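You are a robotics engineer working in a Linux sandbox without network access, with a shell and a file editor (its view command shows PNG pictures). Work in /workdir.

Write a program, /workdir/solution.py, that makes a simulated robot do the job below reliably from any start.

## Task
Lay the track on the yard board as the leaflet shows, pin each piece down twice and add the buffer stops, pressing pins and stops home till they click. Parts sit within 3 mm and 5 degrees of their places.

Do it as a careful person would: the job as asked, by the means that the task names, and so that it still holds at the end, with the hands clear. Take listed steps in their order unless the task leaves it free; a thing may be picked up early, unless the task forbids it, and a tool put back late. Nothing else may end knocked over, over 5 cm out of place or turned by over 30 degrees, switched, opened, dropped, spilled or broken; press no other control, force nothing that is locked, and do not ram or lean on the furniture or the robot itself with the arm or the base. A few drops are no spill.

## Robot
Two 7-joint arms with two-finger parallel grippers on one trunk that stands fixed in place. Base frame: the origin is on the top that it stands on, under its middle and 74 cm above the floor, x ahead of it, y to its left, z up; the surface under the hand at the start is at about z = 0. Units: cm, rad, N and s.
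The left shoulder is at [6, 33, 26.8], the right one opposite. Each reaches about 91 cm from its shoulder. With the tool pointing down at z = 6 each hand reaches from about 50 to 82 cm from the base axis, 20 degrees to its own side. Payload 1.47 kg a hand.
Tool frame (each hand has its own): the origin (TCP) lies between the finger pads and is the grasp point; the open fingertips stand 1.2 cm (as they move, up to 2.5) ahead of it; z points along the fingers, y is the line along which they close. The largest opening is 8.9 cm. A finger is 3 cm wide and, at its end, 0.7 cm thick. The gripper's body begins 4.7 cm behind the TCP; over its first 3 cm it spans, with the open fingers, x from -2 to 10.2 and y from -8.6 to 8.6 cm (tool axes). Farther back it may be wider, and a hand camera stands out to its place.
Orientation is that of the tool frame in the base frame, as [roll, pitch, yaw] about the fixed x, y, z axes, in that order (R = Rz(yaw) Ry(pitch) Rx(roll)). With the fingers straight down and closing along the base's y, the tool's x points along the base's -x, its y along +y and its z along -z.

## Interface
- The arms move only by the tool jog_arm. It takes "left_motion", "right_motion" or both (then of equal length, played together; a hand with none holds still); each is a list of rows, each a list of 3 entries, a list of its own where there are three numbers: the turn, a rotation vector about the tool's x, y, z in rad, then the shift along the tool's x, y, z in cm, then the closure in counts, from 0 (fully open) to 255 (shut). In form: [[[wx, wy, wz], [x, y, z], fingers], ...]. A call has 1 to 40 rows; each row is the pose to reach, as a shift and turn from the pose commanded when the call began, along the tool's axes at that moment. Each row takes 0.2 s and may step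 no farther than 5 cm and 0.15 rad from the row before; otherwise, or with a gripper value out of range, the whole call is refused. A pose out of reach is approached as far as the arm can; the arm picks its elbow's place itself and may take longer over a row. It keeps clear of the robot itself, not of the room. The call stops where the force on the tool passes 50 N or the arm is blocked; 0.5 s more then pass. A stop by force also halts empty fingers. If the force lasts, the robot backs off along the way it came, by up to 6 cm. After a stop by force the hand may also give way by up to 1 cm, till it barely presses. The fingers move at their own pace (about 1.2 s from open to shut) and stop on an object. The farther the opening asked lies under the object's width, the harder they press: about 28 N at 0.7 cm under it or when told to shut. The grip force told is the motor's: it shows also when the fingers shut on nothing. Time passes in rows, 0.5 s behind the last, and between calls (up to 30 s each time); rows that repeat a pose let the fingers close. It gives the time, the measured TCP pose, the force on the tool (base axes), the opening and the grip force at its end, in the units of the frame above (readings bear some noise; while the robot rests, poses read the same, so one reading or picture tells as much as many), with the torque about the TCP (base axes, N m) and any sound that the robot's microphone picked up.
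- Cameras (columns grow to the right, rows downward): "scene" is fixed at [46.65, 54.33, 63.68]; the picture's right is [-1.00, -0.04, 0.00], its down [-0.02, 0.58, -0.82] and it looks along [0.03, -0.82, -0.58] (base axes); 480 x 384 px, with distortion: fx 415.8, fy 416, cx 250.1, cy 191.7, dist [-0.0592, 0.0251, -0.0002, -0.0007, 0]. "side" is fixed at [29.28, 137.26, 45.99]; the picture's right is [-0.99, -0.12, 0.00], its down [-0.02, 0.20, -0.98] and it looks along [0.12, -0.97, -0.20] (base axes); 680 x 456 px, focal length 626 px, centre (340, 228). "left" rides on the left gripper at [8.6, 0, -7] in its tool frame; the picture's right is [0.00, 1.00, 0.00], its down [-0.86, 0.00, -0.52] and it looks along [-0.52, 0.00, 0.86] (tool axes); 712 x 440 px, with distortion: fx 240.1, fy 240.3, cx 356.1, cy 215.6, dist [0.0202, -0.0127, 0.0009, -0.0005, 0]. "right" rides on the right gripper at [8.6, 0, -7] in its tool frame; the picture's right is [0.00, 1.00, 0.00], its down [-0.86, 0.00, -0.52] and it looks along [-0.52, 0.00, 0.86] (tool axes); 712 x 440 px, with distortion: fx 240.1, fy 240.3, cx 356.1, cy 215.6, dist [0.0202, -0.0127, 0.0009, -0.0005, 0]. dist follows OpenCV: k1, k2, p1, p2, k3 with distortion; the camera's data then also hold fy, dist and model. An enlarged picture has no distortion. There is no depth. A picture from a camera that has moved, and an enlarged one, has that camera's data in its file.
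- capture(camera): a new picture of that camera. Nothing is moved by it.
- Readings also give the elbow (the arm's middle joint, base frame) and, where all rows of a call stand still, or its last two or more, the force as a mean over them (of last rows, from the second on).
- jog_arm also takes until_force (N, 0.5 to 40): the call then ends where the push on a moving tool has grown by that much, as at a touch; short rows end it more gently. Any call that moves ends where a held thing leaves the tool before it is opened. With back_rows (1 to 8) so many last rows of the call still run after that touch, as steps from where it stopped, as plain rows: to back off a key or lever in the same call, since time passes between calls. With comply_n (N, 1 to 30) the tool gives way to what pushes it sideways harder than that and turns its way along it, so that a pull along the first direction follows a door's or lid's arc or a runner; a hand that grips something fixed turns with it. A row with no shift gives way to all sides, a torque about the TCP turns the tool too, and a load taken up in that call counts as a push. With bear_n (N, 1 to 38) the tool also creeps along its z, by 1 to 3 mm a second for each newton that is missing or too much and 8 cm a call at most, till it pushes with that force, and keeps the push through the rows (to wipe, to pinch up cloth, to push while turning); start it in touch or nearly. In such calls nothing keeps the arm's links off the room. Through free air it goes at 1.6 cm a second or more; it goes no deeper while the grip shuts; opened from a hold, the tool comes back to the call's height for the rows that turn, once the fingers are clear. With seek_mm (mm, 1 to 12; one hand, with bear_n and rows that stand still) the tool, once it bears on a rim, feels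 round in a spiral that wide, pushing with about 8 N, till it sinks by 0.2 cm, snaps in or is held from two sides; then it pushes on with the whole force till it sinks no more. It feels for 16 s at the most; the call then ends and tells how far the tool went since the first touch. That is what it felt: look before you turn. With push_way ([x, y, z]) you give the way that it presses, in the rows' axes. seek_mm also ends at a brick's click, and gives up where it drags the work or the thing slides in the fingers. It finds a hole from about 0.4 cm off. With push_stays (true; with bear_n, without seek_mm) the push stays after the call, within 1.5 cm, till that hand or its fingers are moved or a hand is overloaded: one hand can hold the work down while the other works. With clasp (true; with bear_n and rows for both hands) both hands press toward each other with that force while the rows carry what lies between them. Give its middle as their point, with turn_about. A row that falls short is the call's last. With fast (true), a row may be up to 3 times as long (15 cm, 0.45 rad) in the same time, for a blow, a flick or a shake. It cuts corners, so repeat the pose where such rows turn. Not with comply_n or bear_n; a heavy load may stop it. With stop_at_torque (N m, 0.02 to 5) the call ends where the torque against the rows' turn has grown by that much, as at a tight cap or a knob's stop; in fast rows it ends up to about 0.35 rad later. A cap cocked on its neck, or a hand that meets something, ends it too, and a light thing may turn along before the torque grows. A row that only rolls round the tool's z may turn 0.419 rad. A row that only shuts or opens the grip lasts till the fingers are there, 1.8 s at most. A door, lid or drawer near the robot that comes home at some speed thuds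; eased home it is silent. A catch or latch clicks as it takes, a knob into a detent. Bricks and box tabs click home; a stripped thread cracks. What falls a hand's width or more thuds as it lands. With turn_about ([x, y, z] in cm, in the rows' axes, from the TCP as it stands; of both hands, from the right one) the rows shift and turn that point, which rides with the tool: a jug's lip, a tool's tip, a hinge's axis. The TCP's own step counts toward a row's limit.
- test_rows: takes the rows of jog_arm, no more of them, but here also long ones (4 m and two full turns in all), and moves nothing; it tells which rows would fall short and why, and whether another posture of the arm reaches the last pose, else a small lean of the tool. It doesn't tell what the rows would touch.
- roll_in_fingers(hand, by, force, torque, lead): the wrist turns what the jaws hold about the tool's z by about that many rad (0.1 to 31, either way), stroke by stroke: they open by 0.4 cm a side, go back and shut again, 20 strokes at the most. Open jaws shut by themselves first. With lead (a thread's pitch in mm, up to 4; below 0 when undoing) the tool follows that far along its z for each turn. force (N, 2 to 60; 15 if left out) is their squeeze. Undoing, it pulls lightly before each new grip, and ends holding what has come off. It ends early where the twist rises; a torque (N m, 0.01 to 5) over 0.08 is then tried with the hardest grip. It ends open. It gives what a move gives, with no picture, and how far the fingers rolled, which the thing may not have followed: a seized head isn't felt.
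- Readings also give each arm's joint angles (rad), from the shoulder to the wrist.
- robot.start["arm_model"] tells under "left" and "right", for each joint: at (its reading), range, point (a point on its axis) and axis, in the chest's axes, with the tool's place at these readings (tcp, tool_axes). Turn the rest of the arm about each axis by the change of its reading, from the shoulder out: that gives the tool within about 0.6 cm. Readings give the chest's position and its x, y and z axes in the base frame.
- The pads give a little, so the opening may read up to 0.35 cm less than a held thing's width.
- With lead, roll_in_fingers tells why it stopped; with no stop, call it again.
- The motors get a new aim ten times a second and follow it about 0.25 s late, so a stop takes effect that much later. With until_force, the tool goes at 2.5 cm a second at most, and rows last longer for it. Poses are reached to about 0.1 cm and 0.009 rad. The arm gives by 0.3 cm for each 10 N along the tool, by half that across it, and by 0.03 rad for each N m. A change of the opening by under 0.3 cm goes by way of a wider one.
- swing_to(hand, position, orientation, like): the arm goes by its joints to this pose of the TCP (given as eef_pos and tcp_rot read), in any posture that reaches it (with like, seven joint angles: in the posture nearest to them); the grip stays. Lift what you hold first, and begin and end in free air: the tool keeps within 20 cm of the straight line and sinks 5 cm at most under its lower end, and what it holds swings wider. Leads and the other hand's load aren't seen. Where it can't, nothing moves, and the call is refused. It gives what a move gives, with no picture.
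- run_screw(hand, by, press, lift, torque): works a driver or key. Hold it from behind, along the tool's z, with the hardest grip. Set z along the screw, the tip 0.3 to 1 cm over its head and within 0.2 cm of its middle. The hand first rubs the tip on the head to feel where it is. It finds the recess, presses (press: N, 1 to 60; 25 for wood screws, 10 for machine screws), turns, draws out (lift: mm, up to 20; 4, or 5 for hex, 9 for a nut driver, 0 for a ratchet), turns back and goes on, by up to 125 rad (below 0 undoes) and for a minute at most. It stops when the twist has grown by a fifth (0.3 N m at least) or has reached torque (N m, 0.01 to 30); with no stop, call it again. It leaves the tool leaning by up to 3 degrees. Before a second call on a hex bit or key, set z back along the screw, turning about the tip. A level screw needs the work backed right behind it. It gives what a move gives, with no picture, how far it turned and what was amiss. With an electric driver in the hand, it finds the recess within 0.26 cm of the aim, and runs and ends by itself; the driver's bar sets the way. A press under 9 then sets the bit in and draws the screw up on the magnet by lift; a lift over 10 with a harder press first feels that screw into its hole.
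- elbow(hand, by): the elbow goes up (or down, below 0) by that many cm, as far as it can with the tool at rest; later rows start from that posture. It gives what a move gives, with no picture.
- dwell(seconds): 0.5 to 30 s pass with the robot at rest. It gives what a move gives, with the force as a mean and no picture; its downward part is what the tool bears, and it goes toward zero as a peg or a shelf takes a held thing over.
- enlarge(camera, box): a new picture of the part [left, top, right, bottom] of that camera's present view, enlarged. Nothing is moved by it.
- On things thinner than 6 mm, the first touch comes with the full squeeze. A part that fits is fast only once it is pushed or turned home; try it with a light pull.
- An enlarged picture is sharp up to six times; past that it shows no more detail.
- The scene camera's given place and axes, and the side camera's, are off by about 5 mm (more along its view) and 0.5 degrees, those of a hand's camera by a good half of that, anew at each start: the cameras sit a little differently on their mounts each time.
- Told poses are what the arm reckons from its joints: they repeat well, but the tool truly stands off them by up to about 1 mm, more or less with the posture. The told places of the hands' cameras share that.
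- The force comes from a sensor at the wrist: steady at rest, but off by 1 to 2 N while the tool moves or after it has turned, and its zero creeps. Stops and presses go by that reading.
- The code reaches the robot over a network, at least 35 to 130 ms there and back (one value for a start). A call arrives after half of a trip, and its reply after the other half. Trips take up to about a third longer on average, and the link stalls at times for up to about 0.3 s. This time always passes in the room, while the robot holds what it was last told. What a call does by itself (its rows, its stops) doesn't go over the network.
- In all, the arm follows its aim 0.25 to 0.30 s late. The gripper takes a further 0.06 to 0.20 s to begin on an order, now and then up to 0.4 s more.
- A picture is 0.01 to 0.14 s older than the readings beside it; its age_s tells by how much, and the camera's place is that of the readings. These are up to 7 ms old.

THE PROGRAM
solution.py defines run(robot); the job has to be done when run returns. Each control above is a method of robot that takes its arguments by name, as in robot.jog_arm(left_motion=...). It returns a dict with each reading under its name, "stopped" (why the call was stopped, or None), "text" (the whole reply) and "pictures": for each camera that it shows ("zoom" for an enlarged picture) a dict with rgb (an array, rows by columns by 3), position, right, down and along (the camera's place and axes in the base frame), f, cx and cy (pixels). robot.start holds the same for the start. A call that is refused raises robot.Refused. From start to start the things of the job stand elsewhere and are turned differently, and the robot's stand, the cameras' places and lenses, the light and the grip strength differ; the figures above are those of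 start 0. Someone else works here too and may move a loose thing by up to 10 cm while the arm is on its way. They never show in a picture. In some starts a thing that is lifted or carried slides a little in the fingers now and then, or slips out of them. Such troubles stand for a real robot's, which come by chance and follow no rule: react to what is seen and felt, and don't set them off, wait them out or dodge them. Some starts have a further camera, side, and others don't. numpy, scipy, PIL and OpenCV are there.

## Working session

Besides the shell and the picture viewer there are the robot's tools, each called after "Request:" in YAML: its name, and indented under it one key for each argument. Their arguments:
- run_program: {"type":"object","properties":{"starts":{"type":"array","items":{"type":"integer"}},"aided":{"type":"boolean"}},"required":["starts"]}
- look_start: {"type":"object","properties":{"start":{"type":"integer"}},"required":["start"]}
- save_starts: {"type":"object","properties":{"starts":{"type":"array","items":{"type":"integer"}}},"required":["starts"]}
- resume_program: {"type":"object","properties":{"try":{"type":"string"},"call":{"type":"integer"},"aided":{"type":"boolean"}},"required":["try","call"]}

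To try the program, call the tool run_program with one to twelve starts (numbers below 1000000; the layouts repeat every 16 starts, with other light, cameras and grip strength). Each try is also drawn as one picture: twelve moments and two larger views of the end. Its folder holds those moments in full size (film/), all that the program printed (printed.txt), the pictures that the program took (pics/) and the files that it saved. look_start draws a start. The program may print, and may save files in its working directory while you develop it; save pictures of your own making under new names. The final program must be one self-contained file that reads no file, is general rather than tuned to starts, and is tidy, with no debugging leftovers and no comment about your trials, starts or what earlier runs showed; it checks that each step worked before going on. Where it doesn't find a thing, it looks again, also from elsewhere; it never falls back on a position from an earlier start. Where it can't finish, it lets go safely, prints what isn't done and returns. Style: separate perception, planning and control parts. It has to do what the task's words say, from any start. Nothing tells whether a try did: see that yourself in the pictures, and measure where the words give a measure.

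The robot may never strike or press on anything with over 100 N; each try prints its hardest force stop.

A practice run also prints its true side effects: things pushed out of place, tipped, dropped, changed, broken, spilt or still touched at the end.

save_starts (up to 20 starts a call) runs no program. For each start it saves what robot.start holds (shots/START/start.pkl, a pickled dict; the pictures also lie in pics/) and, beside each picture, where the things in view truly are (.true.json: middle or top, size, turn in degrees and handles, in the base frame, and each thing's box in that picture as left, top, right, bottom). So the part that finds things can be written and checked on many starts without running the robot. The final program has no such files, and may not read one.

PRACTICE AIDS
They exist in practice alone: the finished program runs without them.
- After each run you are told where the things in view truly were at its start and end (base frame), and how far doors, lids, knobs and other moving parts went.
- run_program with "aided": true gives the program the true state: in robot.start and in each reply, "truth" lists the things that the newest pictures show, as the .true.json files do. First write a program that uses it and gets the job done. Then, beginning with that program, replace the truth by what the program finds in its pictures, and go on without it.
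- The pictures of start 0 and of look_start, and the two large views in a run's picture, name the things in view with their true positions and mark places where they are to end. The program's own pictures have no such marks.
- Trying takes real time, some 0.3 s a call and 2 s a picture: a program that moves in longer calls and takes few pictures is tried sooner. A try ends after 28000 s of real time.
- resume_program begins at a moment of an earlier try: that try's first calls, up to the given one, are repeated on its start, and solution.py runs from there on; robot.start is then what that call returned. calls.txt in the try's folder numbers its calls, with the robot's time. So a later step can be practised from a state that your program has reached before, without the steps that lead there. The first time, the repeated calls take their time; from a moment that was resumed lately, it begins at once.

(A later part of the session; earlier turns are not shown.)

```bash
cd /workdir && cat src/c5_scene.py src/d0_kin.py src/d1_plan.py
```

```text
def shows(view, part, least=0.5, screens=()):
    """Whether the view shows the part in that pose, as far as the fingers and the screens (boxes) let it."""
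    if part.kind in ROADS:
        rings = apply(part.frame, rings_of(part.kind))
        return all(find_ring(view, ring, 0.45) is not None for ring in rings[in_sight(view, rings, 12)])
    if part.kind == "pin":
        points = apply(part.frame, turned_solid([(z, 0.38) for z in np.linspace(-0.75, 0.75, 7)]))
    else:
        points = apply(part.frame, BEAM_MIDDLE + grid_points((0.2, 1.5), 0.1) + 0.2 * EZ)
    lines = points[:, None] + np.linspace(0.6, 4, 18)[:, None] * unit(view.eye - part.middle)
    points = points[in_sight(view, points, 2) & (distance_to(screens, lines).min(axis=1) > 0.1)]
    return len(points) < 12 or sample(np.float32(red_mask(view, 0.12)), view.project(points)).mean() >= least


def pin_slide(view, pin):
    """How far the lower rim of a pin between the fingers shows from where it should, in cm."""
    toward_eye = unit(np.cross(np.cross(pin[:3, 2], view.eye - pin[:3, 3]), pin[:3, 2]))
    rim = apply(pin, 0.82 * EZ) + HEAD_RADIUS * toward_eye
    sideways = np.cross(pin[:3, 2], toward_eye)
    steps = np.arange(-60, 121) * 0.01
    line = rim + np.outer(steps, np.cross(unit(view.eye - rim), sideways))
    pixels = view.project(line + np.linspace(-0.2, 0.2, 9)[:, None, None] * sideways)
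    red = sample(np.float32(red_mask(view)), pixels).mean(axis=0) > 0.4
    return steps[np.cumsum(red - 0.4).argmax()]


def find_held_pin(views, guess):
    """The pose of a pin that the other hand holds out, near the guess."""
    outlines = [max(red_patches(view, guess.middle), key=lambda outline: red_match(outline, guess), default=None)
                for view in views]
    if None not in outlines:
        pin = Part("pin", fit_pin(outlines, guess.frame)[0])
        near = norm(pin.middle - guess.middle) < 1.2 and angle_between(pin.frame[:3, 2], guess.frame[:3, 2]) < 15 * DEG
        if near and min(red_match(outline, pin) for outline in outlines) > 0.6:
            return pin
    raise Trouble("the pin does not sit well in the fingers")


def find_held_piece(views, guess):
    """The pose of a piece held level, from a view of each ring: the near one places it, the far one turns it."""
    rings = apply(guess.frame, rings_of(guess.kind))
    seen = [find_ring(view, ring, 1.1) for view, ring in zip(views, rings)]
    if any(place is None for place in seen):
        raise Trouble(f"the {guess.kind} has slid in the fingers")
    near, far = np.argsort(norm(rings - views[0].eye))
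    seen[far] = seen[near] + unit(seen[far] - seen[near]) * norm(rings[1] - rings[0])
    return guess.moved(flat_fit(rings, seen, 0))


def ring_error(piece, goal):
    """How far the piece's rings are from their places; heights are seen less well and count half."""
    rings, places = (apply(part.frame, rings_of(goal.kind)) for part in (piece, goal))
    orders = (1, -1) if goal.kind == "straight" else (1,)
    return min(norm((rings[::order] - places) * (1, 1, 0.5)).max() for order in orders)


def find_in_both(views, finder, guess):
    """A mark near the guess, where the rays to it from both views meet, or None."""
    seen = [finder(view, guess, 0.8) for view in views]
    if any(place is None for place in seen) or norm(seen[0] - seen[1]) > 0.25:
        return None
    return triangulate(views, [view.project(place) for view, place in zip(views, seen)])[0]


def settled(part):
    """The part set level on the nearest of the kit's surfaces, if it was seen nearly so."""
    def nearest(height, levels, within):
        level = min(levels, key=lambda level: abs(level - height))
        return level if abs(level - height) < within else height

    frame, levels = part.frame.copy(), (0, TRAY_TOP, BOARD_TOP, CORK_TOP)
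    if part.kind == "pin":
        if abs(frame[2, 2]) < 0.1:
            frame = pin_pose(frame[:3, 3], frame[:3, 2] * LEVEL)
            frame[2, 3] = nearest(frame[2, 3] - HEAD_RADIUS, levels, 0.25) + HEAD_RADIUS
        elif abs(frame[2, 2]) > np.cos(4 * DEG):
            frame = pin_pose(frame[:3, 3], frame[2, 2] * EZ)
    elif frame[2, 2] > np.cos(1.5 * DEG):
        height = nearest(part.middle[2] - MIDDLES[part.kind][2], (0, TRAY_TOP, BATTEN_TOP, BOARD_TOP), 0.3)
        frame = flat_pose(*frame[:2, 3], height, bearing(frame[:3, 0]))
    return Part(part.kind, frame)


class Scene:
    """What is known of the things on the table."""

    def __init__(self):
        self.board, self.bench, self.tray = None, None, None
        self.loose, self.doubts, self.beds = [], [], []
        self.done, self.measured = [], {}

    def open_steps(self):
        return [step for step in STEPS if step not in self.done]

    def small_parts(self):
        """The loose pins and stops, but for pins that stick in the cork."""
        return [part for part in self.loose if part.kind not in ROADS and not self.in_cork(part)]

    def note_beds(self):
        """Take the place of the tray of straights and curves from the pieces that lie on it."""
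        self.beds = [flat_pose(*part.middle[:2], 0, bearing(apply(part.frame, rings_of(part.kind)[1]) - part.middle))
                     for part in self.loose if part.kind in ("straight", "curve") and abs(part.frame[2, 3] - BATTEN_TOP) < 0.4]

    def goal(self, step):
        """The part of that step in its place: as measured from close by, or else by the board's pose."""
        return step.moved(self.measured.get(step, self.board))

    def fixtures(self):
        boxes = [Box(self.board, (*-BOARD_HALF, 0), (*BOARD_HALF, BOARD_TOP))]
        boxes += [Box(bed, low, high) for bed in self.beds for low, high in BED_BLOCKS]
        return boxes + [Box(self.tray, low, high) for low, high in TRAY_BLOCKS if self.tray is not None]

    def boxes(self, without=None):
        parts = [part for part in self.loose if part is not without] + [self.goal(step) for step in self.done]
        return self.fixtures() + [box for part in parts for box in part.boxes()]

    def is_pinned(self, piece):
        return any(pin in self.done for pin in pins_of(piece))

    def forget(self, part):
        self.loose = [other for other in self.loose if other is not part]

    def loosen(self, hand_place):
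        """Count the pins and stops under a hand at that place as standing loose in their holes."""
        for step in [step for step in self.done if step not in PIECES and hand_place[2] < 12]:
            if norm((self.goal(step).middle - hand_place)[:2]) < 7.5:
                self.done.remove(step)
                self.loose.append(self.goal(step))

    def standing_in(self, goal):
        """The loose pin or stop that stands in that place already, if there is one."""
        axes, within = ([2], 25 * DEG) if goal.kind == "pin" else ([0, 2], 8 * DEG)
        return next((part for part in self.small_parts()
                     if part.kind == goal.kind and norm((part.middle - goal.middle)[:2]) < 0.4
                     and all(angle_between(part.frame[:3, k], goal.frame[:3, k]) < within for k in axes)), None)

    def follow(self, expected, seen):
        """The loose board creeps as it is pressed: move it as little as brings a mark on it to where that was seen."""
        arm, error = (expected - self.board[:3, 3]) * LEVEL, (seen - expected) * LEVEL
        spin = np.cross(arm, error) / (arm @ arm + BOARD_HALF @ BOARD_HALF / 3)
        change = pose(expected + error) @ turn(spin) @ pose(-expected)
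        self.board = change @ self.board
        self.measured = {step: change @ board for step, board in self.measured.items()}

    def in_cork(self, part):
        """Whether it is a pin that stands at the height of the cork and near it, for the tray may have shifted."""
        def over(frame, half):
            return frame is not None and np.all(np.abs(apply(inv(frame), part.middle)[:2]) < half)

        upright = part.kind == "pin" and abs(part.frame[2, 2]) > 0.9 and part.middle[2] > CORK_TOP
        return upright and over(self.tray, CORK_HALF + 4) and not over(self.board, BOARD_HALF)

    def needle_sorted(self, part):
        """An upright pin points down only over a hole, and no needle reaches under the table."""
        if part.kind != "pin":
            return part
        if abs(part.frame[2, 2]) > 0.9:
            over_hole = self.in_cork(part) or norm((apply(self.board, HOLES) - part.middle)[:, :2]).min() < 1
            wrong = over_hole == (part.frame[2, 2] > 0)
        else:
            wrong = apply(part.frame, NEEDLE_END * EZ)[2] < -0.4
        return Part("pin", pin_pose(part.middle, -part.frame[:3, 2])) if wrong else part

    def update(self, views, centre, radius):
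        """Take in what two views show round that centre, and return the loose parts seen there."""
        def covered(part):
            size = {"pin": 1.1, "stop": 2.0}.get(part.kind, 0.8)
            middles = apply(part.frame, rings_of(part.kind)) if part.kind in ROADS else [part.middle]
            points = np.array([middle + size * heading(angle) for middle in middles for angle in compass(6)])
            return (norm(part.middle - centre) < 1.25 * radius and (part.kind not in ROADS or radius > 8)
                    and all(in_sight(view, points, 2).all() for view in views))

        def among(part, others):
            return any(other.kind == part.kind and norm(other.middle - part.middle) < 1 for other in others)

        seen, doubts = find_red_parts(views, centre)
        if radius > 8:
            seen += find_pieces(views, centre, radius + 8)
        if radius > 12:
            tray = find_cork(views, centre, radius, self.bench)
            self.tray = self.tray if tray is None else tray
        for step in list(self.done):
            goal = self.goal(step)
            is_fast = self.is_pinned(step) if step in PIECES else among(goal, seen)
            if covered(goal) and not is_fast and not any(shows(view, goal) for view in views):
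                self.done.remove(step)
        fitted = [self.goal(step) for step in self.done]
        seen = [settled(self.needle_sorted(part)) for part in seen if covered(part) and not among(part, fitted)]
        self.loose = [part for part in self.loose if not covered(part) and not among(part, seen)] + seen
        self.doubts = [point for point in self.doubts if norm(point - centre) > 0.8 * radius]
        self.doubts += [point for point in doubts if covered(Part("pin", pose(point)))
                        and all(norm(point - part.middle) > 1.6 for part in fitted)]
        return seen


# ======================================================================================
# Planning
# ======================================================================================

class ArmModel:
    """Forward and inverse kinematics of one arm, for many postures at once."""

    def __init__(self, start, side):
        model = start["arm_model"][side]
        chest = pose(start["chest position"], np.array(start["chest axes"]).T)
        self.side = side
        self.zero = np.array(model["at"])
        self.low, self.high = np.array(model["range"]).T
        self.points = apply(chest, model["point"])
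        self.axes = unit(np.array(model["axis"]) @ chest[:3, :3].T)
        tool_axes = Rotation.from_euler("xyz", start[side + "_tcp_rot"]).as_matrix()
        self.tool = pose(start[side + "_eef_pos"], tool_axes)
        self.skews = np.array([np.cross(np.eye(3), axis) for axis in self.axes])
        self.shoulder = self.points[0]

    def forward(self, postures):
        """Tool poses, and each joint's point and axis, for an array of postures."""
        change = np.atleast_2d(postures) - self.zero
        count = len(change)
        R, t = np.tile(np.eye(3), (count, 1, 1)), np.zeros((count, 3))
        points, axes = np.empty((count, 7, 3)), np.empty((count, 7, 3))
        for j, skew in enumerate(self.skews):
            points[:, j] = R @ self.points[j] + t
            axes[:, j] = R @ self.axes[j]
            angle = change[:, j, None, None]
            R = R @ (np.eye(3) + np.sin(angle) * skew + (1 - np.cos(angle)) * (skew @ skew))
            t = points[:, j] - R @ self.points[j]
        tools = np.tile(np.eye(4), (count, 1, 1))
        tools[:, :3, :3] = R @ self.tool[:3, :3]
        tools[:, :3, 3] = R @ self.tool[:3, 3] + t
        return tools, points, axes

    def jacobian(self, postures):
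        """Tool poses and Jacobians; lengths count in units of 30 cm so that they weigh like angles."""
        tools, points, axes = self.forward(postures)
        linear = np.cross(axes, tools[:, None, :3, 3] - points) / 30
        return tools, np.concatenate([linear, axes], axis=2).transpose(0, 2, 1)

    def solve(self, targets, seeds, rounds=40):
        """Postures for the target poses, each found from its seed, and which of them get there."""
        q = np.array(seeds, float)
        targets = np.broadcast_to(targets, (len(q), 4, 4))
        busy = np.arange(len(q))
        for _ in range(rounds):
            tools, J = self.jacobian(q[busy])
            error = np.hstack([(targets[busy, :3, 3] - tools[:, :3, 3]) / 30,
                               rotvec(targets[busy, :3, :3] @ tools[:, :3, :3].transpose(0, 2, 1))])
            far = norm(error) > 1e-3
            busy, J, error = busy[far], J[far], error[far]
            if not len(busy):
                break
            Jt = J.transpose(0, 2, 1)
            step = (Jt @ np.linalg.solve(J @ Jt + 0.002 * np.eye(6), error[..., None]))[..., 0]
            step *= np.minimum(1, 0.5 / np.maximum(np.abs(step).max(axis=1, keepdims=True), 1e-9))
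            moved = q[busy] + step
            moved[:, 6] = (moved[:, 6] + np.pi) % (2 * np.pi) - np.pi
            moved[:, :6] = np.clip(moved[:, :6], self.low[:6], self.high[:6])
            q[busy] = moved
        reached = self.margin(q) >= 0
        reached[busy] = False
        return q, reached

    def seeds(self, target):
        """Postures from which to search: elbow upright or leaning either way, wrist plain or turned."""
        wrist = backed(target, 24)[:3, 3]
        sense = np.sign(self.axes[0][2])
        facing = bearing(np.cross(self.axes[1], EZ))
        swivel = self.zero[0] + sense * (bearing(wrist - self.shoulder) - facing)
        swivel = (swivel + np.pi) % (2 * np.pi) - np.pi
        return np.array([[swivel - lean, -0.2, lean, 2.0, twist, 1.3, 0.0]
                         for lean, twist in ((0, 0), (0, -1.3), (0, 1.3), (-0.7, 0), (0.7, 0), (-1.3, 0), (1.3, 0))])

    def margin(self, postures):
        return np.minimum(postures - self.low, self.high - postures).min(axis=-1)

    def pressing_way(self, posture):
        """Where to aim, for each cm down, so that the yielding joints push straight down and not aside."""
        linear = self.jacobian(posture)[1][0, :3]
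        give = linear @ linear[2]
        return -np.r_[np.clip(0.6 * give[:2] / give[2], -0.5, 0.5), 1]

    def dexterity(self, postures):
        return np.linalg.svd(self.jacobian(postures)[1], compute_uv=False)[:, -1]


def hand_spheres(opening):
    """Coarse spheres (x, y, z, radius) round a hand and its camera, in the tool frame."""
    half = opening / 2
    spheres = [(8.8, 0, -7.3, 2.4), (6.8, 0, -11, 1.2), (4.5, 0, -15, 1.2), (-5.4, 0, -10.5, 2.6),
               (-5.4, 0, -13, 2.6), (0, 0, -17, 4.6), (0, 0, -21, 4.6)]
    for side in (-1, 1):
        spheres += [(0, side * (half + 0.4), 0.5, 2.0), (0, side * (half + 1), -2.0, 2.0),
                    (0, side * (3.5 + 0.7 * half), -5.5, 2.2), (0, side * 2.4, -8, 3.8), (0, side * 2.2, -12.5, 4.2)]
    return np.array(spheres)


def arm_spheres(model, postures, opening):
    """Centres and radii of spheres round the upper arm, forearm, wrist and hand."""
    tools, points, axes = model.forward(postures)
    shoulder, upper, elbow, wrist = (points[:, j] for j in (1, 2, 3, 4))
    along = axes[:, 4] * np.sign(np.sum(axes[:, 4] * (wrist - elbow), axis=1, keepdims=True))
    forward = tools[:, :3, 2]
    hub = points[:, 6] + forward * np.sum((wrist - points[:, 6]) * forward, axis=1, keepdims=True)
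    links = [(0.55 * shoulder + 0.45 * upper, 6.5), (0.25 * shoulder + 0.75 * upper, 6.5), (upper, 5.5),
             (elbow, 9.0), (wrist - 26 * along, 6.0), (wrist - 19 * along, 5.0), (wrist - 13 * along, 5.0),
             (wrist - 7 * along, 6.0), (wrist, 7.5), (hub, 5.0)]
    hand = hand_spheres(opening)
    centres = hand[:, :3] @ tools[:, :3, :3].transpose(0, 2, 1) + tools[:, None, :3, 3]
    return (np.concatenate([np.stack([centre for centre, _ in links], axis=1), centres], axis=1),
            np.concatenate([[radius for _, radius in links], hand[:, 3]]))


LINK_SPHERES = 10
CARRY_HEIGHT = 6.2
ROBOT_STAND = [Box(pose(), (-5, -5, 0), (5, 5, 9)), Box(pose(), (-11, -2.6, 9), (7.3, 2.6, 11)),
               Box(pose((0, 0, 11), rot(-20 * DEG * EY)), (-2.5, -2.5, 0), (2.5, 2.5, 80))]


def room_behind(bench):
    """The leaflet and the wall; bench is the board's frame with y pointing toward the leaflet."""
    leaflet = bench @ pose((0, 10.5, 0), rot(-30 * DEG * EX))
    return [Box(leaflet, (-42, 0, 0), (42, 1, 31)), Box(bench, (-200, 50.5, 0), (200, 90, 200))]


def is_definite(postures):
    """With the upper arm upright its twist is not fixed by the tool's pose, and the robot takes it out."""
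    return (np.abs(postures[..., 1]) > 0.06) | (np.abs(postures[..., 2]) < 0.15)


class Planner:
    """Chooses postures for one arm, and ways between them that keep clear of the room and the other arm."""

    def __init__(self, model):
        self.model = model
        self.room = list(ROBOT_STAND)
        self.columns = [model.shoulder, model.shoulder * (1, -1, 1)]
        self.refused = collections.deque(maxlen=40)

    def clearance(self, postures, opening, other=None):
        """The least gap to the room, the robot itself and the other arm's spheres, for each posture."""
        centres, radii = arm_spheres(self.model, postures, opening)
        gaps = distance_to(self.room, centres) - radii
        gaps[:, :LINK_SPHERES] = np.minimum(gaps, centres[..., 2] - radii - 6)[:, :LINK_SPHERES] - 1
        for column, first in zip(self.columns, (9, 0)):
            offset = centres - column
            offset[..., 2] = np.maximum(offset[..., 2], 0)
            girth = np.interp(centres[..., 2], (12, 20), (6.5, 9.5))
            gaps[:, first:] = np.minimum(gaps, norm(offset) - girth - radii)[:, first:]
        least = gaps.min(axis=1)
        own = norm(centres[:, :7, None] - centres[:, None, LINK_SPHERES:]) - radii[:7, None] - radii[LINK_SPHERES:]
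        least = np.minimum(least, own.min(axis=(1, 2)) + 1)
        if other is not None:
            apart = norm(centres[:, :, None] - other[0]) - radii[:, None] - other[1]
            least = np.minimum(least, apart.min(axis=(1, 2)))
        return least

    def options(self, chains, current, opening):
        """Ways to run through chains of tool poses: (strain, chain's number, first posture), the best first."""
        if not chains:
            return []
        seeds = [np.vstack([self.model.seeds(chain[0]), current]) for chain in chains]
        number = np.repeat(np.arange(len(chains)), len(seeds[0]))
        chains = np.array(chains)
        flanges = chains[..., :3, 3] - 24 * chains[..., :3, 2]
        near = (norm(flanges - self.model.shoulder).max(axis=1) < 80)[number]
        q, first, number, cost = np.vstack(seeds)[near], None, number[near], np.zeros(near.sum())
        for step in range(chains.shape[1]):
            if not len(q):
                return []
            q, good = self.model.solve(chains[number, step], q)
            first = q if first is None else first
            margin, gap, dexterity = self.model.margin(q), self.clearance(q, opening), self.model.dexterity(q)
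            good &= (margin > 0.03) & (np.abs(q[:, 6]) < self.model.high[6] - 0.12)
            good &= (np.abs(q - first).max(axis=1) < 2.2) & (gap > 0.3) & (dexterity > 0.07) & is_definite(first)
            strain = (8 * np.maximum(0, 0.4 - margin) + 0.5 * np.maximum(0, 3 - gap)
                      + 30 * np.maximum(0, 0.2 - dexterity) + 0.8 * np.abs(q[:, 2]) + 0.3 * np.abs(q[:, 4]))
            q, first, number, cost = q[good], first[good], number[good], np.maximum(cost, strain)[good]
        cost += 0.2 * np.abs(first - current).max(axis=1)
        cost += np.minimum(sum(np.abs(first - posture)[:, :5].max(axis=1) < 0.35 for posture in self.refused), 8)
        return [(cost[k], number[k], first[k]) for k in np.argsort(cost)]

    def route(self, start, goal, opening, other, load=None):
        """Postures to swing through, or None. The hand and its load (points in the tool frame) pass over the kit."""
        outline = hand_spheres(opening)
        if load is not None:
            outline = np.vstack([outline, np.column_stack([load, np.zeros(len(load))])])

        def gaps(postures):
            rows = self.model.forward(postures)[0][:, 2]
            lowest = (rows[:, :3] @ outline[:, :3].T + rows[:, 3:] - outline[:, 3]).min(axis=1)
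            return np.minimum(self.clearance(postures, opening, other), lowest - (CARRY_HEIGHT - 1.7))

        def is_clear(stops):
            legs = [np.linspace(a, b, 3 + int(np.abs(a - b).max() / 0.07)) for a, b in zip(stops, stops[1:])]
            path = np.vstack(legs)
            places = self.model.forward(path)[0][:, :3, 3]
            wanted = np.min([gap - 0.3 + 0.1 * norm(places - end) for gap, end in zip(gaps(ends), places[[0, -1]])], 0)
            return all(map(self.can_swing, legs)) and np.all(gaps(path) >= np.minimum(wanted, 1.0))

        ends = np.array([start, goal])
        for vias in self.detours(start, goal, straight=load is not None):
            if all(map(is_definite, vias)) and is_clear([start, *vias, goal]):
                return [*vias, goal]
        return None

    def detours(self, start, goal, straight):
        """Lists of postures to pass on the way, from the plainest to the most roundabout."""
        def between(shares):
            seeds = start + np.outer(shares, goal - start)
            return seeds, self.model.forward(seeds)[0]

        first, last = between([0, 1])[1]
        if straight and pose_gap(first, last)[0] > 15:
            shares = np.linspace(0, 1, 2 + int(pose_gap(first, last)[0] / 15))[1:-1]
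            seeds, targets = between(shares)
            for lift in (0, 2):
                targets[:, :3, 3] = first[:3, 3] + np.outer(shares, last[:3, 3] - first[:3, 3]) + lift * EZ
                vias, good = self.model.solve(targets, seeds)
                if good.all():
                    yield vias
        yield []
        roomy = self.model.shoulder * (1, 0.7, 0) + (38, 0, 0)
        for lift, draw in ((0, 0), (3, 0), (6, 0), (3, 0.4), (10, 0), (8, 0.4), (18, 0), (16, 0.5), (10, 1), (22, 1)):
            for shares in ([0.5], [0.0], [1.0], [0.25, 0.75], [0.0, 1.0], [0.0, 0.5, 1.0]):
                seeds, targets = between(shares)
                targets[:, :2, 3] += draw * (roomy - targets[:, :3, 3])[:, :2]
                targets[:, 2, 3] += lift
                vias, good = self.model.solve(targets, seeds)
                if good.all():
                    yield vias

    def can_swing(self, leg):
        """Whether the tool keeps near enough to the straight line for a swing to be accepted."""
        places = self.model.forward(leg)[0][:, :3, 3]
        line = np.linspace(places[0], places[-1], len(places))
        return norm(places - line).max() < 16 and places[:, 2].min() > line[:, 2].min() - 3.5


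# What a pair of views is to show: that radius round a point. The two eyes stand apart along the bearing
# "across" if one is given, and look from straight above or slantwise from a side (a level unit vector).
Sight = collections.namedtuple("Sight", "point radius across side", defaults=(None, np.zeros(3)))


def stereo_poses(point, distance, mount, yaw, lean):
    """Two tool poses side by side, from which the camera has the point above its fingers in the picture."""
    rig, axes, poses = rot(lean) @ rot(yaw * EZ), pointing_down(0, 14 * DEG), []
    for way in unit([(0, -0.27, 1), (0, 0.27, 1)]) @ rig.T:
        tool = pose(point + distance * way - rig @ axes @ mount[:3, 3], rig @ axes)
        poses.append(pose(way / way[2] * max(0, CARRY_HEIGHT - 1.2 - lowest_point(tool, 3))) @ tool)
    return poses


def sight_gap(point, eye, boxes):
    """How near the line of sight passes to any of the boxes."""
    lengths = np.geomspace(1.2, norm(eye - point), 24)
    return distance_to(boxes, point + np.outer(lengths, unit(eye - point))).min()


def stereo_choices(sight, mount, room, nearby, lean, poor_eyes):
    """Pairs of poses that give the sight, leaning off it by that angle, and their costs.

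    They look past the room and the nearby things, and rather not from where the camera has looked in vain.
    """
    distance, pairs, costs = np.interp(sight.radius, (5, 10, 19, 20), (20, 24, 36, 42)), [], []
    for way in compass(8 if lean else 1):
        slant = lean * heading(way) + 25 * DEG * np.cross(EZ, sight.side)
        for yaw in compass(8 if lean else 16):
            pair = stereo_poses(sight.point, distance, mount, (sight.across or 0) + np.pi / 2 + yaw, slant)
            eyes = [apply(tool, mount[:3, 3]) for tool in pair]
            if min(sight_gap(sight.point, eye, room) for eye in eyes) > 2:
                hidden = max(0, 1.3 - min(sight_gap(sight.point, eye, nearby) for eye in eyes))
                tried = sum(norm(eye - poor) < 5 for eye in eyes for poor in poor_eyes)
                askew = 0 if sight.across is None else abs(np.sin(yaw))
                pairs.append(pair)
                costs.append(8 * hidden + 5 * lean + 2 * tried + 5 * askew)
    return pairs, costs
```

```bash
cd /workdir && cat src/d2_grasp.py
```

```text
class Relief:
    """The heights of the things on the table, as a map."""

    CELL = 0.1

    def __init__(self, bench, boxes):
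        self.to_map = inv(bench @ pose((-70, -45, 0)))
        heights = np.zeros((750, 1500), np.float32)
        for points in sorted((box.corners() for box in boxes), key=lambda points: points[:, 2].max()):
            cells = np.round(apply(self.to_map, points)[:, :2] / self.CELL).astype(np.int32)
            cv2.fillConvexPoly(heights, cv2.convexHull(cells), float(points[:, 2].max()))
        self.maps = {0: heights}

    def at(self, points, margin=0.0):
        """The greatest height within that margin of each point."""
        if margin not in self.maps:
            self.maps[margin] = ndimage.maximum_filter(self.maps[0], 2 * round(margin / self.CELL) + 1)
        cells = np.round(apply(self.to_map, points)[..., :2] / self.CELL).astype(int)
        cells = np.clip(cells, 0, np.array(self.maps[0].shape[::-1]) - 1)
        return self.maps[margin][cells[..., 1], cells[..., 0]]


Grasp = collections.namedtuple("Grasp", "name tool width opening cost")


def grasps_at(name, tips, axes, width, cost):
    """Grasps with the middle of the shut fingertips at that point, from a roomy and from a narrow opening."""
    tool = backed(pose(tips, axes), fingertip(width))
    return [Grasp(name, tool, width, width + room, cost + extra) for room, extra in ((1.4, 0), (0.7, 1))]


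def needle_grasps(pin):
    """Ways to hold a lying pin by its needle, with the head standing out on the side away from the camera."""
    axis = pin.frame[:3, 2]
    if not -0.3 < axis[2] < 0.75:
        return []
    axes = axes_from(axis[2] * axis - EZ, axis)
    return [grasp for depth, cost in ((0.48, 0), (0.33, 1.5)) for gap in (0.2, 0.5) for grasp in grasps_at(
        "needle", pin.middle + axes @ (HEAD_HALF + gap + FINGER_HALF, 0, depth), axes, 0.14, cost + 3 * (gap - 0.2))]


def top_grasps(pin, depth=HEAD_GRIP):
    """Ways to hold a pin that stands on its needle, with the fingertips that far under the middle of its head."""
    axis = pin.frame[:3, 2]
    if axis[2] > -0.9:
        return []
    return [grasp for yaw in compass(12) for grasp in grasps_at(
        "top", pin.middle + depth * axis, axes_from(axis, heading(yaw)), 2 * HEAD_RADIUS, 0)]


def pinches(pin, axes):
    """Grasps with these tool axes that get a bite on both sides of a pin's head and keep off its needle.

    One costs the more, the higher and the steeper the pin would still be when it is let go over the table.
    """
    def cover(points):
        return np.minimum(FINGER_HALF - 0.1 - np.abs(points[:, 0] - offset), depth - points[:, 2]).max(initial=-1)

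    to_tool = pin.frame[:3, :3].T @ axes
    head, needle = np.vstack(HEAD_SOLIDS) @ to_tool, np.outer(np.linspace(HEAD_HALF, NEEDLE_END, 16), to_tool[2])
    half, slant = head[:, 1].max(), np.arcsin(min(abs(to_tool[2, 1]), 1))
    sides, needle = [head[side * head[:, 1] > half - 0.03] for side in (1, -1)], needle[np.abs(needle[:, 1]) > half + 0.05]
    down, grasps = setting_way(Part("pin", pose(axes=to_tool.T))), []
    steepness = max(0, abs(down @ to_tool[2]) - 0.2)
    for depth, offset in itertools.product((0.45, 0.28, 0.1, -0.05, -0.17), np.arange(-7, 8) * 0.25):
        bite = min(0.6, *map(cover, sides))
        if bite > 0.12 and cover(needle) < -0.16:
            drop = max(0, down @ (offset, 0, depth) + np.abs(down) @ (FINGER_HALF, half + 0.7, 0) - (head @ down).max())
            cost = 14 * (0.6 - bite) + 1.2 * offset ** 2 + 5 * np.sin(2 * slant) + 6 * drop + 12 * steepness
            grasps += grasps_at("move", pin.middle + axes @ (offset, 0, depth), axes, 2 * half, cost)
    return grasps


def head_grasps(pin, relief):
    """Ways to lift a pin by its head: for each way to point the tool, the best one that has room."""
    chosen = []
    for yaw, tilt in itertools.product(bearing(pin.frame[:3, 2]) + compass(16), (0, 20, -20, 40, -35, 55)):
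        best, least = [], np.inf
        for grasp in sorted(pinches(pin, pointing_down(yaw, tilt * DEG)), key=lambda grasp: grasp.cost):
            cost = grasp.cost + tightness(grasp, relief) if grasp.cost < least else np.inf
            if cost < least:
                best, least = [grasp._replace(cost=grasp.cost + abs(tilt) / 15)], cost
        chosen += best
    return chosen


def stop_grasps(stop):
    """Ways to hold a stop: across its width with the beam toward the camera to fit it, or anyhow to move it."""
    grasps, axes = [], stop.frame[:3, :3]
    if axes[2, 2] > 0.999:
        for tilt, offset, height in itertools.product((0, 15, -15), (0, 0.6, -0.6), (1.0, 1.5)):
            tips = apply(stop.frame, (offset, 0, height + FINGER_HALF * np.sin(abs(tilt) * DEG)))
            cost = abs(tilt) / 10 + abs(offset) + 3 * (height - 1)
            grasps += grasps_at("fit", tips, axes @ pointing_down(np.pi, tilt * DEG), STOP_WIDTH, cost)
    middle = apply(stop.frame, 1.45 * EZ)
    for closing, width, extra in ((axes[:, 1], STOP_WIDTH, 0), (axes[:, 0], 2.5, 3)):
        if abs(closing[2]) < 0.6:
            for side, tilt, offset, depth in itertools.product((-1, 1), (0, 25, 45, -25), (0, 0.8, -0.8), (0.5, 0, -0.4)):
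                tool = axes_from(closing[2] * closing - EZ, side * np.cross(EZ, closing)) @ rot(tilt * DEG * EY)
                still_off = angle_between(setting_way(stop.moved(inv(pose(axes=tool)))), -axes[:, 2] @ tool)
                cost = 8 + extra + abs(tilt) / 25 + abs(offset) - 3 * depth + 6 * still_off
                grasps += grasps_at("move", middle + tool @ (offset, 0, depth), tool, width, cost)
    return grasps


def piece_grasps(piece):
    """Ways to hold a track piece by its ballast, on the board also by its rails, so that the camera sees both rings."""
    bend, grasps = ROADS[piece.kind][0], []
    best, lengths = (4.0, (4.0, 4.6, 5.2)) if piece.kind == "point" else (8.4, np.arange(3.4, 13.5))
    holds = [("fit", TRACK_WIDTH, 0.38, tilt, (tilt / 9) ** 2) for tilt in (0, 7, 14, 21, 28)]
    if piece.middle[2] > BOARD_TOP + 0.5:
        holds.append(("rails", RAILS_WIDTH, 0.88, 0, 14))
    for length, back, (name, width, height, tilt, cost) in itertools.product(lengths, (0, np.pi), holds):
        share = length / PIECE_LENGTH
        extra = (length + FINGER_HALF) ** 2 / (2 * CURVE_RADIUS) if piece.kind == "point" else 0.0
        tips = road(bend, share, extra / 2) + (height + FINGER_HALF * np.sin(tilt * DEG)) * EZ
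        axes = piece.frame[:3, :3] @ pointing_down(bend * CURVE_ANGLE * share + back, tilt * DEG)
        for grasp in grasps_at(name, apply(piece.frame, tips), axes, width + extra, cost + 0.25 * abs(length - best)):
            sight = apply(inv(grasp.tool) @ piece.frame, rings_of(piece.kind)) - CAMERA_PLACE
            angles = np.arctan2(-sight[:, 0], sight[:, 2])
            if -6.5 * DEG < angles.min() and angles.max() < 65 * DEG:
                grasps.append(grasp)
    return grasps


def alike(grasp, other):
    """Whether two grasps are of one sort and close along much the same line."""
    return other is not None and grasp.name == other.name and abs(grasp.tool[:3, 1] @ other.tool[:3, 1]) > 0.95


@functools.lru_cache
def finger_undersides(width, opening):
    """Points under all that the fingers sweep as they shut from that opening, in the tool frame."""
    tip, points = max(fingertip(width), fingertip(opening)), []
    for half, thickness, back in ((FINGER_HALF - 0.05, 0.72, 0), (1.1, 1.45, 1.0), (1.6, 2.2, 3.6)):
        points += [(x, side * y, tip - back) for x in np.linspace(-half, half, 13) for side in (-1, 1)
                   for y in np.linspace(width / 2, opening / 2 + thickness, 6)]
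    return np.array(points + [(x, side * (opening / 2 + y), tip - back) for x in (-FINGER_HALF, FINGER_HALF)
                              for side in (-1, 1) for y in (0, 0.7) for back in np.arange(0.4, 3, 0.4)])


def hand_is_clear(relief, tool, opening):
    """Whether the gripper's body and camera stay over the things on the table."""
    spheres = hand_spheres(opening)
    spheres = spheres[spheres[:, 2] < -3]
    centres = apply(tool, spheres[:, :3])
    return np.all(centres[:, 2] - spheres[:, 3] > relief.at(centres, 2.0) + 0.3)


def tightness(grasp, relief):
    """A cost that grows as the room for the hand shrinks; infinite where there is none."""
    points, cost = apply(grasp.tool, finger_undersides(grasp.width, grasp.opening)), np.inf
    for margin, price in ((0, 7), (0.1, 3), (0.3, 0.7), (0.6, 0)):
        if np.any(points[:, 2] < relief.at(points, margin) + 0.04):
            break
        cost = price
    return cost if np.isfinite(cost) and hand_is_clear(relief, grasp.tool, grasp.opening) else np.inf


def pushing_chains(part, bench, relief):
    """Ways for shut fingertips to come down behind a hemmed-in part and push it to where there is more room.

    Returns the chains of poses and their costs.
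    """
    height = min(relief.at(part.middle) + 0.8, part.middle[2] + 0.3)
    outline = part.corners()[part.corners()[:, 2] > height - 0.05] - part.middle
    surround = np.array([radius * heading(angle) for radius in (1.2, 2, 2.8) for angle in compass(16)])
    chains, costs = [], []
    for angle, length in itertools.product(bearing(bench[:3, 0]) + compass(8), (3, 5, 7)):
        way, side = heading(angle), heading(angle + np.pi / 2)
        shifts = np.outer(np.linspace(0, length, 2 * length), way)
        end = part.middle + shifts[-1]
        if relief.at(part.middle + shifts, 0.3).max() > height - 0.6 or apply(inv(bench), end)[1] < -24:
            continue
        crowding = np.maximum(relief.at(end + surround) - relief.at(end) - 0.7, 0).mean()
        for yaw, aside in itertools.product(compass(4), np.linspace(-1, 1, 27)):
            axes = pointing_down(angle + yaw)
            behind = (outline @ way).min() - np.abs(way @ axes) @ (FINGER_HALF, 0.72, 0) - 0.3
            tool = backed(pose(part.middle * LEVEL + behind * way + aside * side + height * EZ, axes), fingertip(0))
            cost = max(tightness(Grasp("push", pose(shift) @ tool, 0, 0, 0), relief) for shift in shifts[::-2])
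            if np.isfinite(cost + tightness(Grasp("push", tool, 0, 0, 0), relief)):
                chains.append([*approach(tool, 0), pose(shifts[-1]) @ tool])
                costs.append(cost + 20 * crowding + 0.2 * length + 2 * abs(aside))
    return chains, np.array(costs)


def touching_poses(spot, yaws):
    """Poses with shut fingertips straight down on that spot."""
    return [backed(pose(spot, pointing_down(yaw)), fingertip(0)) for yaw in yaws]


def places_of(goal):
    """The frames in which a part fills its place; a straight may lie either way round."""
    return [goal.frame] + [goal.frame @ flat_pose(PIECE_LENGTH, 0, 0, np.pi)] * (goal.kind == "straight")


def neighbours(part, others, gap):
    """Those of the others that come within that gap of the part, the nearest first."""
    gaps = [distance_to(part.boxes(), other.corners()).min() for other in others]
    return [others[k] for k in np.argsort(gaps) if gaps[k] < gap and others[k] is not part]


def lowest_point(tool, opening, load=None):
    """The height of the lowest point of the fingers and their load."""
    points = corners((-FINGER_HALF, -opening / 2 - 0.7, 0), (FINGER_HALF, opening / 2 + 0.7, fingertip(opening)))
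    if load is not None:
        shape = np.vstack([*HEAD_SOLIDS, NEEDLE_END * EZ])
        points = np.vstack([points, apply(load.frame, shape) if load.kind == "pin" else load.corners()])
    return apply(tool, points)[:, 2].min()


def approach(tool, opening, load=None):
    """The way down to this pose, from the height at which the hand is carried about."""
    return [raised(tool, max(1.5, CARRY_HEIGHT - lowest_point(tool, opening, load))), tool]


def way_inward(pin, bench, relief):
    """Offsets that take a pin from the table's edge, low over what lies there, before it is lifted higher."""
    if apply(inv(bench), pin.middle)[1] > -22:
        return []
    inward = 7 * bench[:3, 1]
    lift = (relief.at(pin.middle + np.outer(np.linspace(0, 1, 8), inward), 4.6).max() + 0.6) * EZ
    return [0.5 * EZ, lift, lift + inward]


def pinning_chains(load, ring):
    """Ways to bring a held pin's needle to a ring: each begins with the camera straight over it."""
    upright = axes_from(load.frame[:3, 2] + 2 * EZ, EX).T
    tip, chains = apply(load.frame, NEEDLE_END * EZ), []
    for yaw in compass(12):
        axes = pointing_down(yaw) @ upright
        over, tool = approach(pose(ring - axes @ tip, axes), 2 * HEAD_RADIUS, load)
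        chains.append([pose(-CAMERA_PLACE[0] * heading(yaw)) @ over, over, tool])
    return chains


def hands_fit(hold, grasp):
    """Whether one hand can come down to the grasp while the other, shut, stays in the holding pose."""
    still, moving = hand_spheres(0), hand_spheres(grasp.opening)
    centres = np.array([apply(tool, moving[:, :3]) for tool in approach(grasp.tool, grasp.opening)])
    return (norm(centres[:, :, None] - apply(hold, still[:, :3])) - moving[:, 3:] - still[:, 3]).min() > 0.8


def setting_way(load):
    """The direction in the tool frame that should point down as the load is set on the table."""
    axis = load.frame[:3, 2]
    if load.kind != "pin":
        down = -axis
    else:
        down = -EX if abs(axis[2]) > 0.85 else unit(EZ - axis[2] * axis)
    lean = min(angle_between(down, EZ), (50 if down[0] < 0 else 30) * DEG)
    return np.cos(lean) * EZ + np.sin(lean) * unit(down * LEVEL)


def lying(pin):
    """The pin as it lies once it has tipped over."""
    return Part("pin", pin_pose(pin.middle, heading(bearing(pin.frame[:3, 2]))))


def free_spots(scene, relief, size, shoulders):
    """Flat, empty spots of that radius on the table or the tray, the best for both arms first."""
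    spots = apply(scene.bench, grid_points((28, 13), 1.0) + (32, -9, 0))
    levels = Relief(scene.bench, scene.fixtures()).at(spots)
    rim = relief.at(spots[:, None] + 0.7 * size * np.array([heading(angle) for angle in compass(12)]))
    good = (relief.at(spots, size) < levels + 0.01) & (rim.min(axis=1) > levels - 0.01) & (np.abs(levels - BOARD_TOP) > 0.01)
    spots[:, 2] = levels
    cost = sum(0.2 * np.maximum(0, np.abs(norm((spots - shoulder)[:, :2]) - 48) - 14) for shoulder in shoulders)
    cost += 0.3 * np.maximum(0, 20 - norm(spots)) + 0.5 * levels + 0.04 * np.abs(apply(inv(scene.bench), spots)[:, 1] + 8)
    chosen = []
    for spot in spots[good][np.argsort(cost[good])]:
        if all(norm(spot - other) > 4 for other in chosen):
            chosen.append(spot)
    return chosen[:5]


def setting_poses(load, opening, spots, relief):
    """Tool poses that set the load down on one of the spots, and their costs."""
    down, poses, costs = setting_way(load), [], []
    middle = apply(load.frame, 1.2 * EZ) if load.kind == "pin" else load.middle
    for (rank, spot), yaw in itertools.product(enumerate(spots), compass(12)):
        axes = pointing_down(yaw) @ axes_from(down, EX).T
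        tool = pose(spot - axes @ middle, axes)
        tool = raised(tool, spot[2] + 0.05 - lowest_point(tool, opening, load))
        if hand_is_clear(relief, tool, opening + 1.5):
            poses.append(tool)
            costs.append(0.5 * rank)
    return poses, costs


def taking_poses(pin, giver):
    """For the hand that takes a pin from the other: two poses to look from, the way in, and the grasp."""
    grasp = backed(pose(apply(pin, HEAD_GRIP * EZ), axes_from(pin[:3, 2], giver[:3, 2])), fingertip(2 * HEAD_RADIUS))
    return [grasp @ pose((2.5, side, -6.5)) for side in (-6.5, 6.5)] + [backed(grasp, 2.2), grasp]


def offering_poses(load, bench, side):
    """Poses, low over the middle of the table, in which the hand of that side holds a pin's head out to the other."""
    poses, costs = [], []
    for along, aside, yaw in itertools.product((14, 20, 26, 32, 38, 44), (-6, -12), (0, 20, -20, 40, -40)):
        axes = pointing_down((yaw + (90 if side == "left" else -90)) * DEG, -41 * DEG)
        poses.append(pose(apply(bench, (along, aside, CARRY_HEIGHT + 2.4)) - axes @ load.middle, axes))
        costs.append(abs(along - 38) / 15 + abs(aside) / 20 + abs(yaw) / 60)
    return poses, costs


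def holding_poses(scene, relief, pin):
    """Poses in which shut fingers, leaning away from a pin in the cork, hold its tray down; and their costs.

    A pose costs the more, the harder it must press so that the pull does not tip the tray over one of its edges.
    """
    on_cork = grid_points(CORK_HALF - 1.3, 1.9) + CORK_TOP * EZ
    on_tray = [(x, -7.6, TRAY_TOP) for x in (-10, -7.8, 0, 7.8)] + [(-14.25, y, BATTEN_TOP) for y in (-3, 0.5)]
    edges, pulled = np.array(TRAY_BLOCKS[0])[:, :2], apply(inv(scene.tray), pin.middle)[:2]
    poses, costs = [], []
    for place in np.vstack([on_cork, on_tray]):
        spot = apply(scene.tray, place)
        away = (spot - pin.middle) * LEVEL
        if 5.5 < norm(away) < 14 and relief.at(spot, 2.0) < spot[2] + 0.1:
            for yaw, tilt in itertools.product(bearing(-away) + np.arange(-90, 91, 30) * DEG, (42, 52)):
                axes = pointing_down(yaw, tilt * DEG)
                tool = pose(spot - axes @ (-FINGER_HALF, 0, fingertip(0)), axes)
                if heading(yaw) @ EY < 0.2 and hand_is_clear(relief, tool, 0):
                    poses.append(tool)
                    costs.append(8 * np.max((edges - pulled) / (edges - place[:2])))
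    return poses, np.array(costs)


def search_offsets(first, spacing):
    """Where to try next round a spot that was missed: along the first direction, then all round."""
    angles = bearing(first) + np.array([0, 180, 60, 240, 120, 300]) * DEG
    return [np.zeros(3)] + [spacing * heading(angle) for angle in angles] + [side * 2 * spacing * unit(first) for side in (1, -1)]
```

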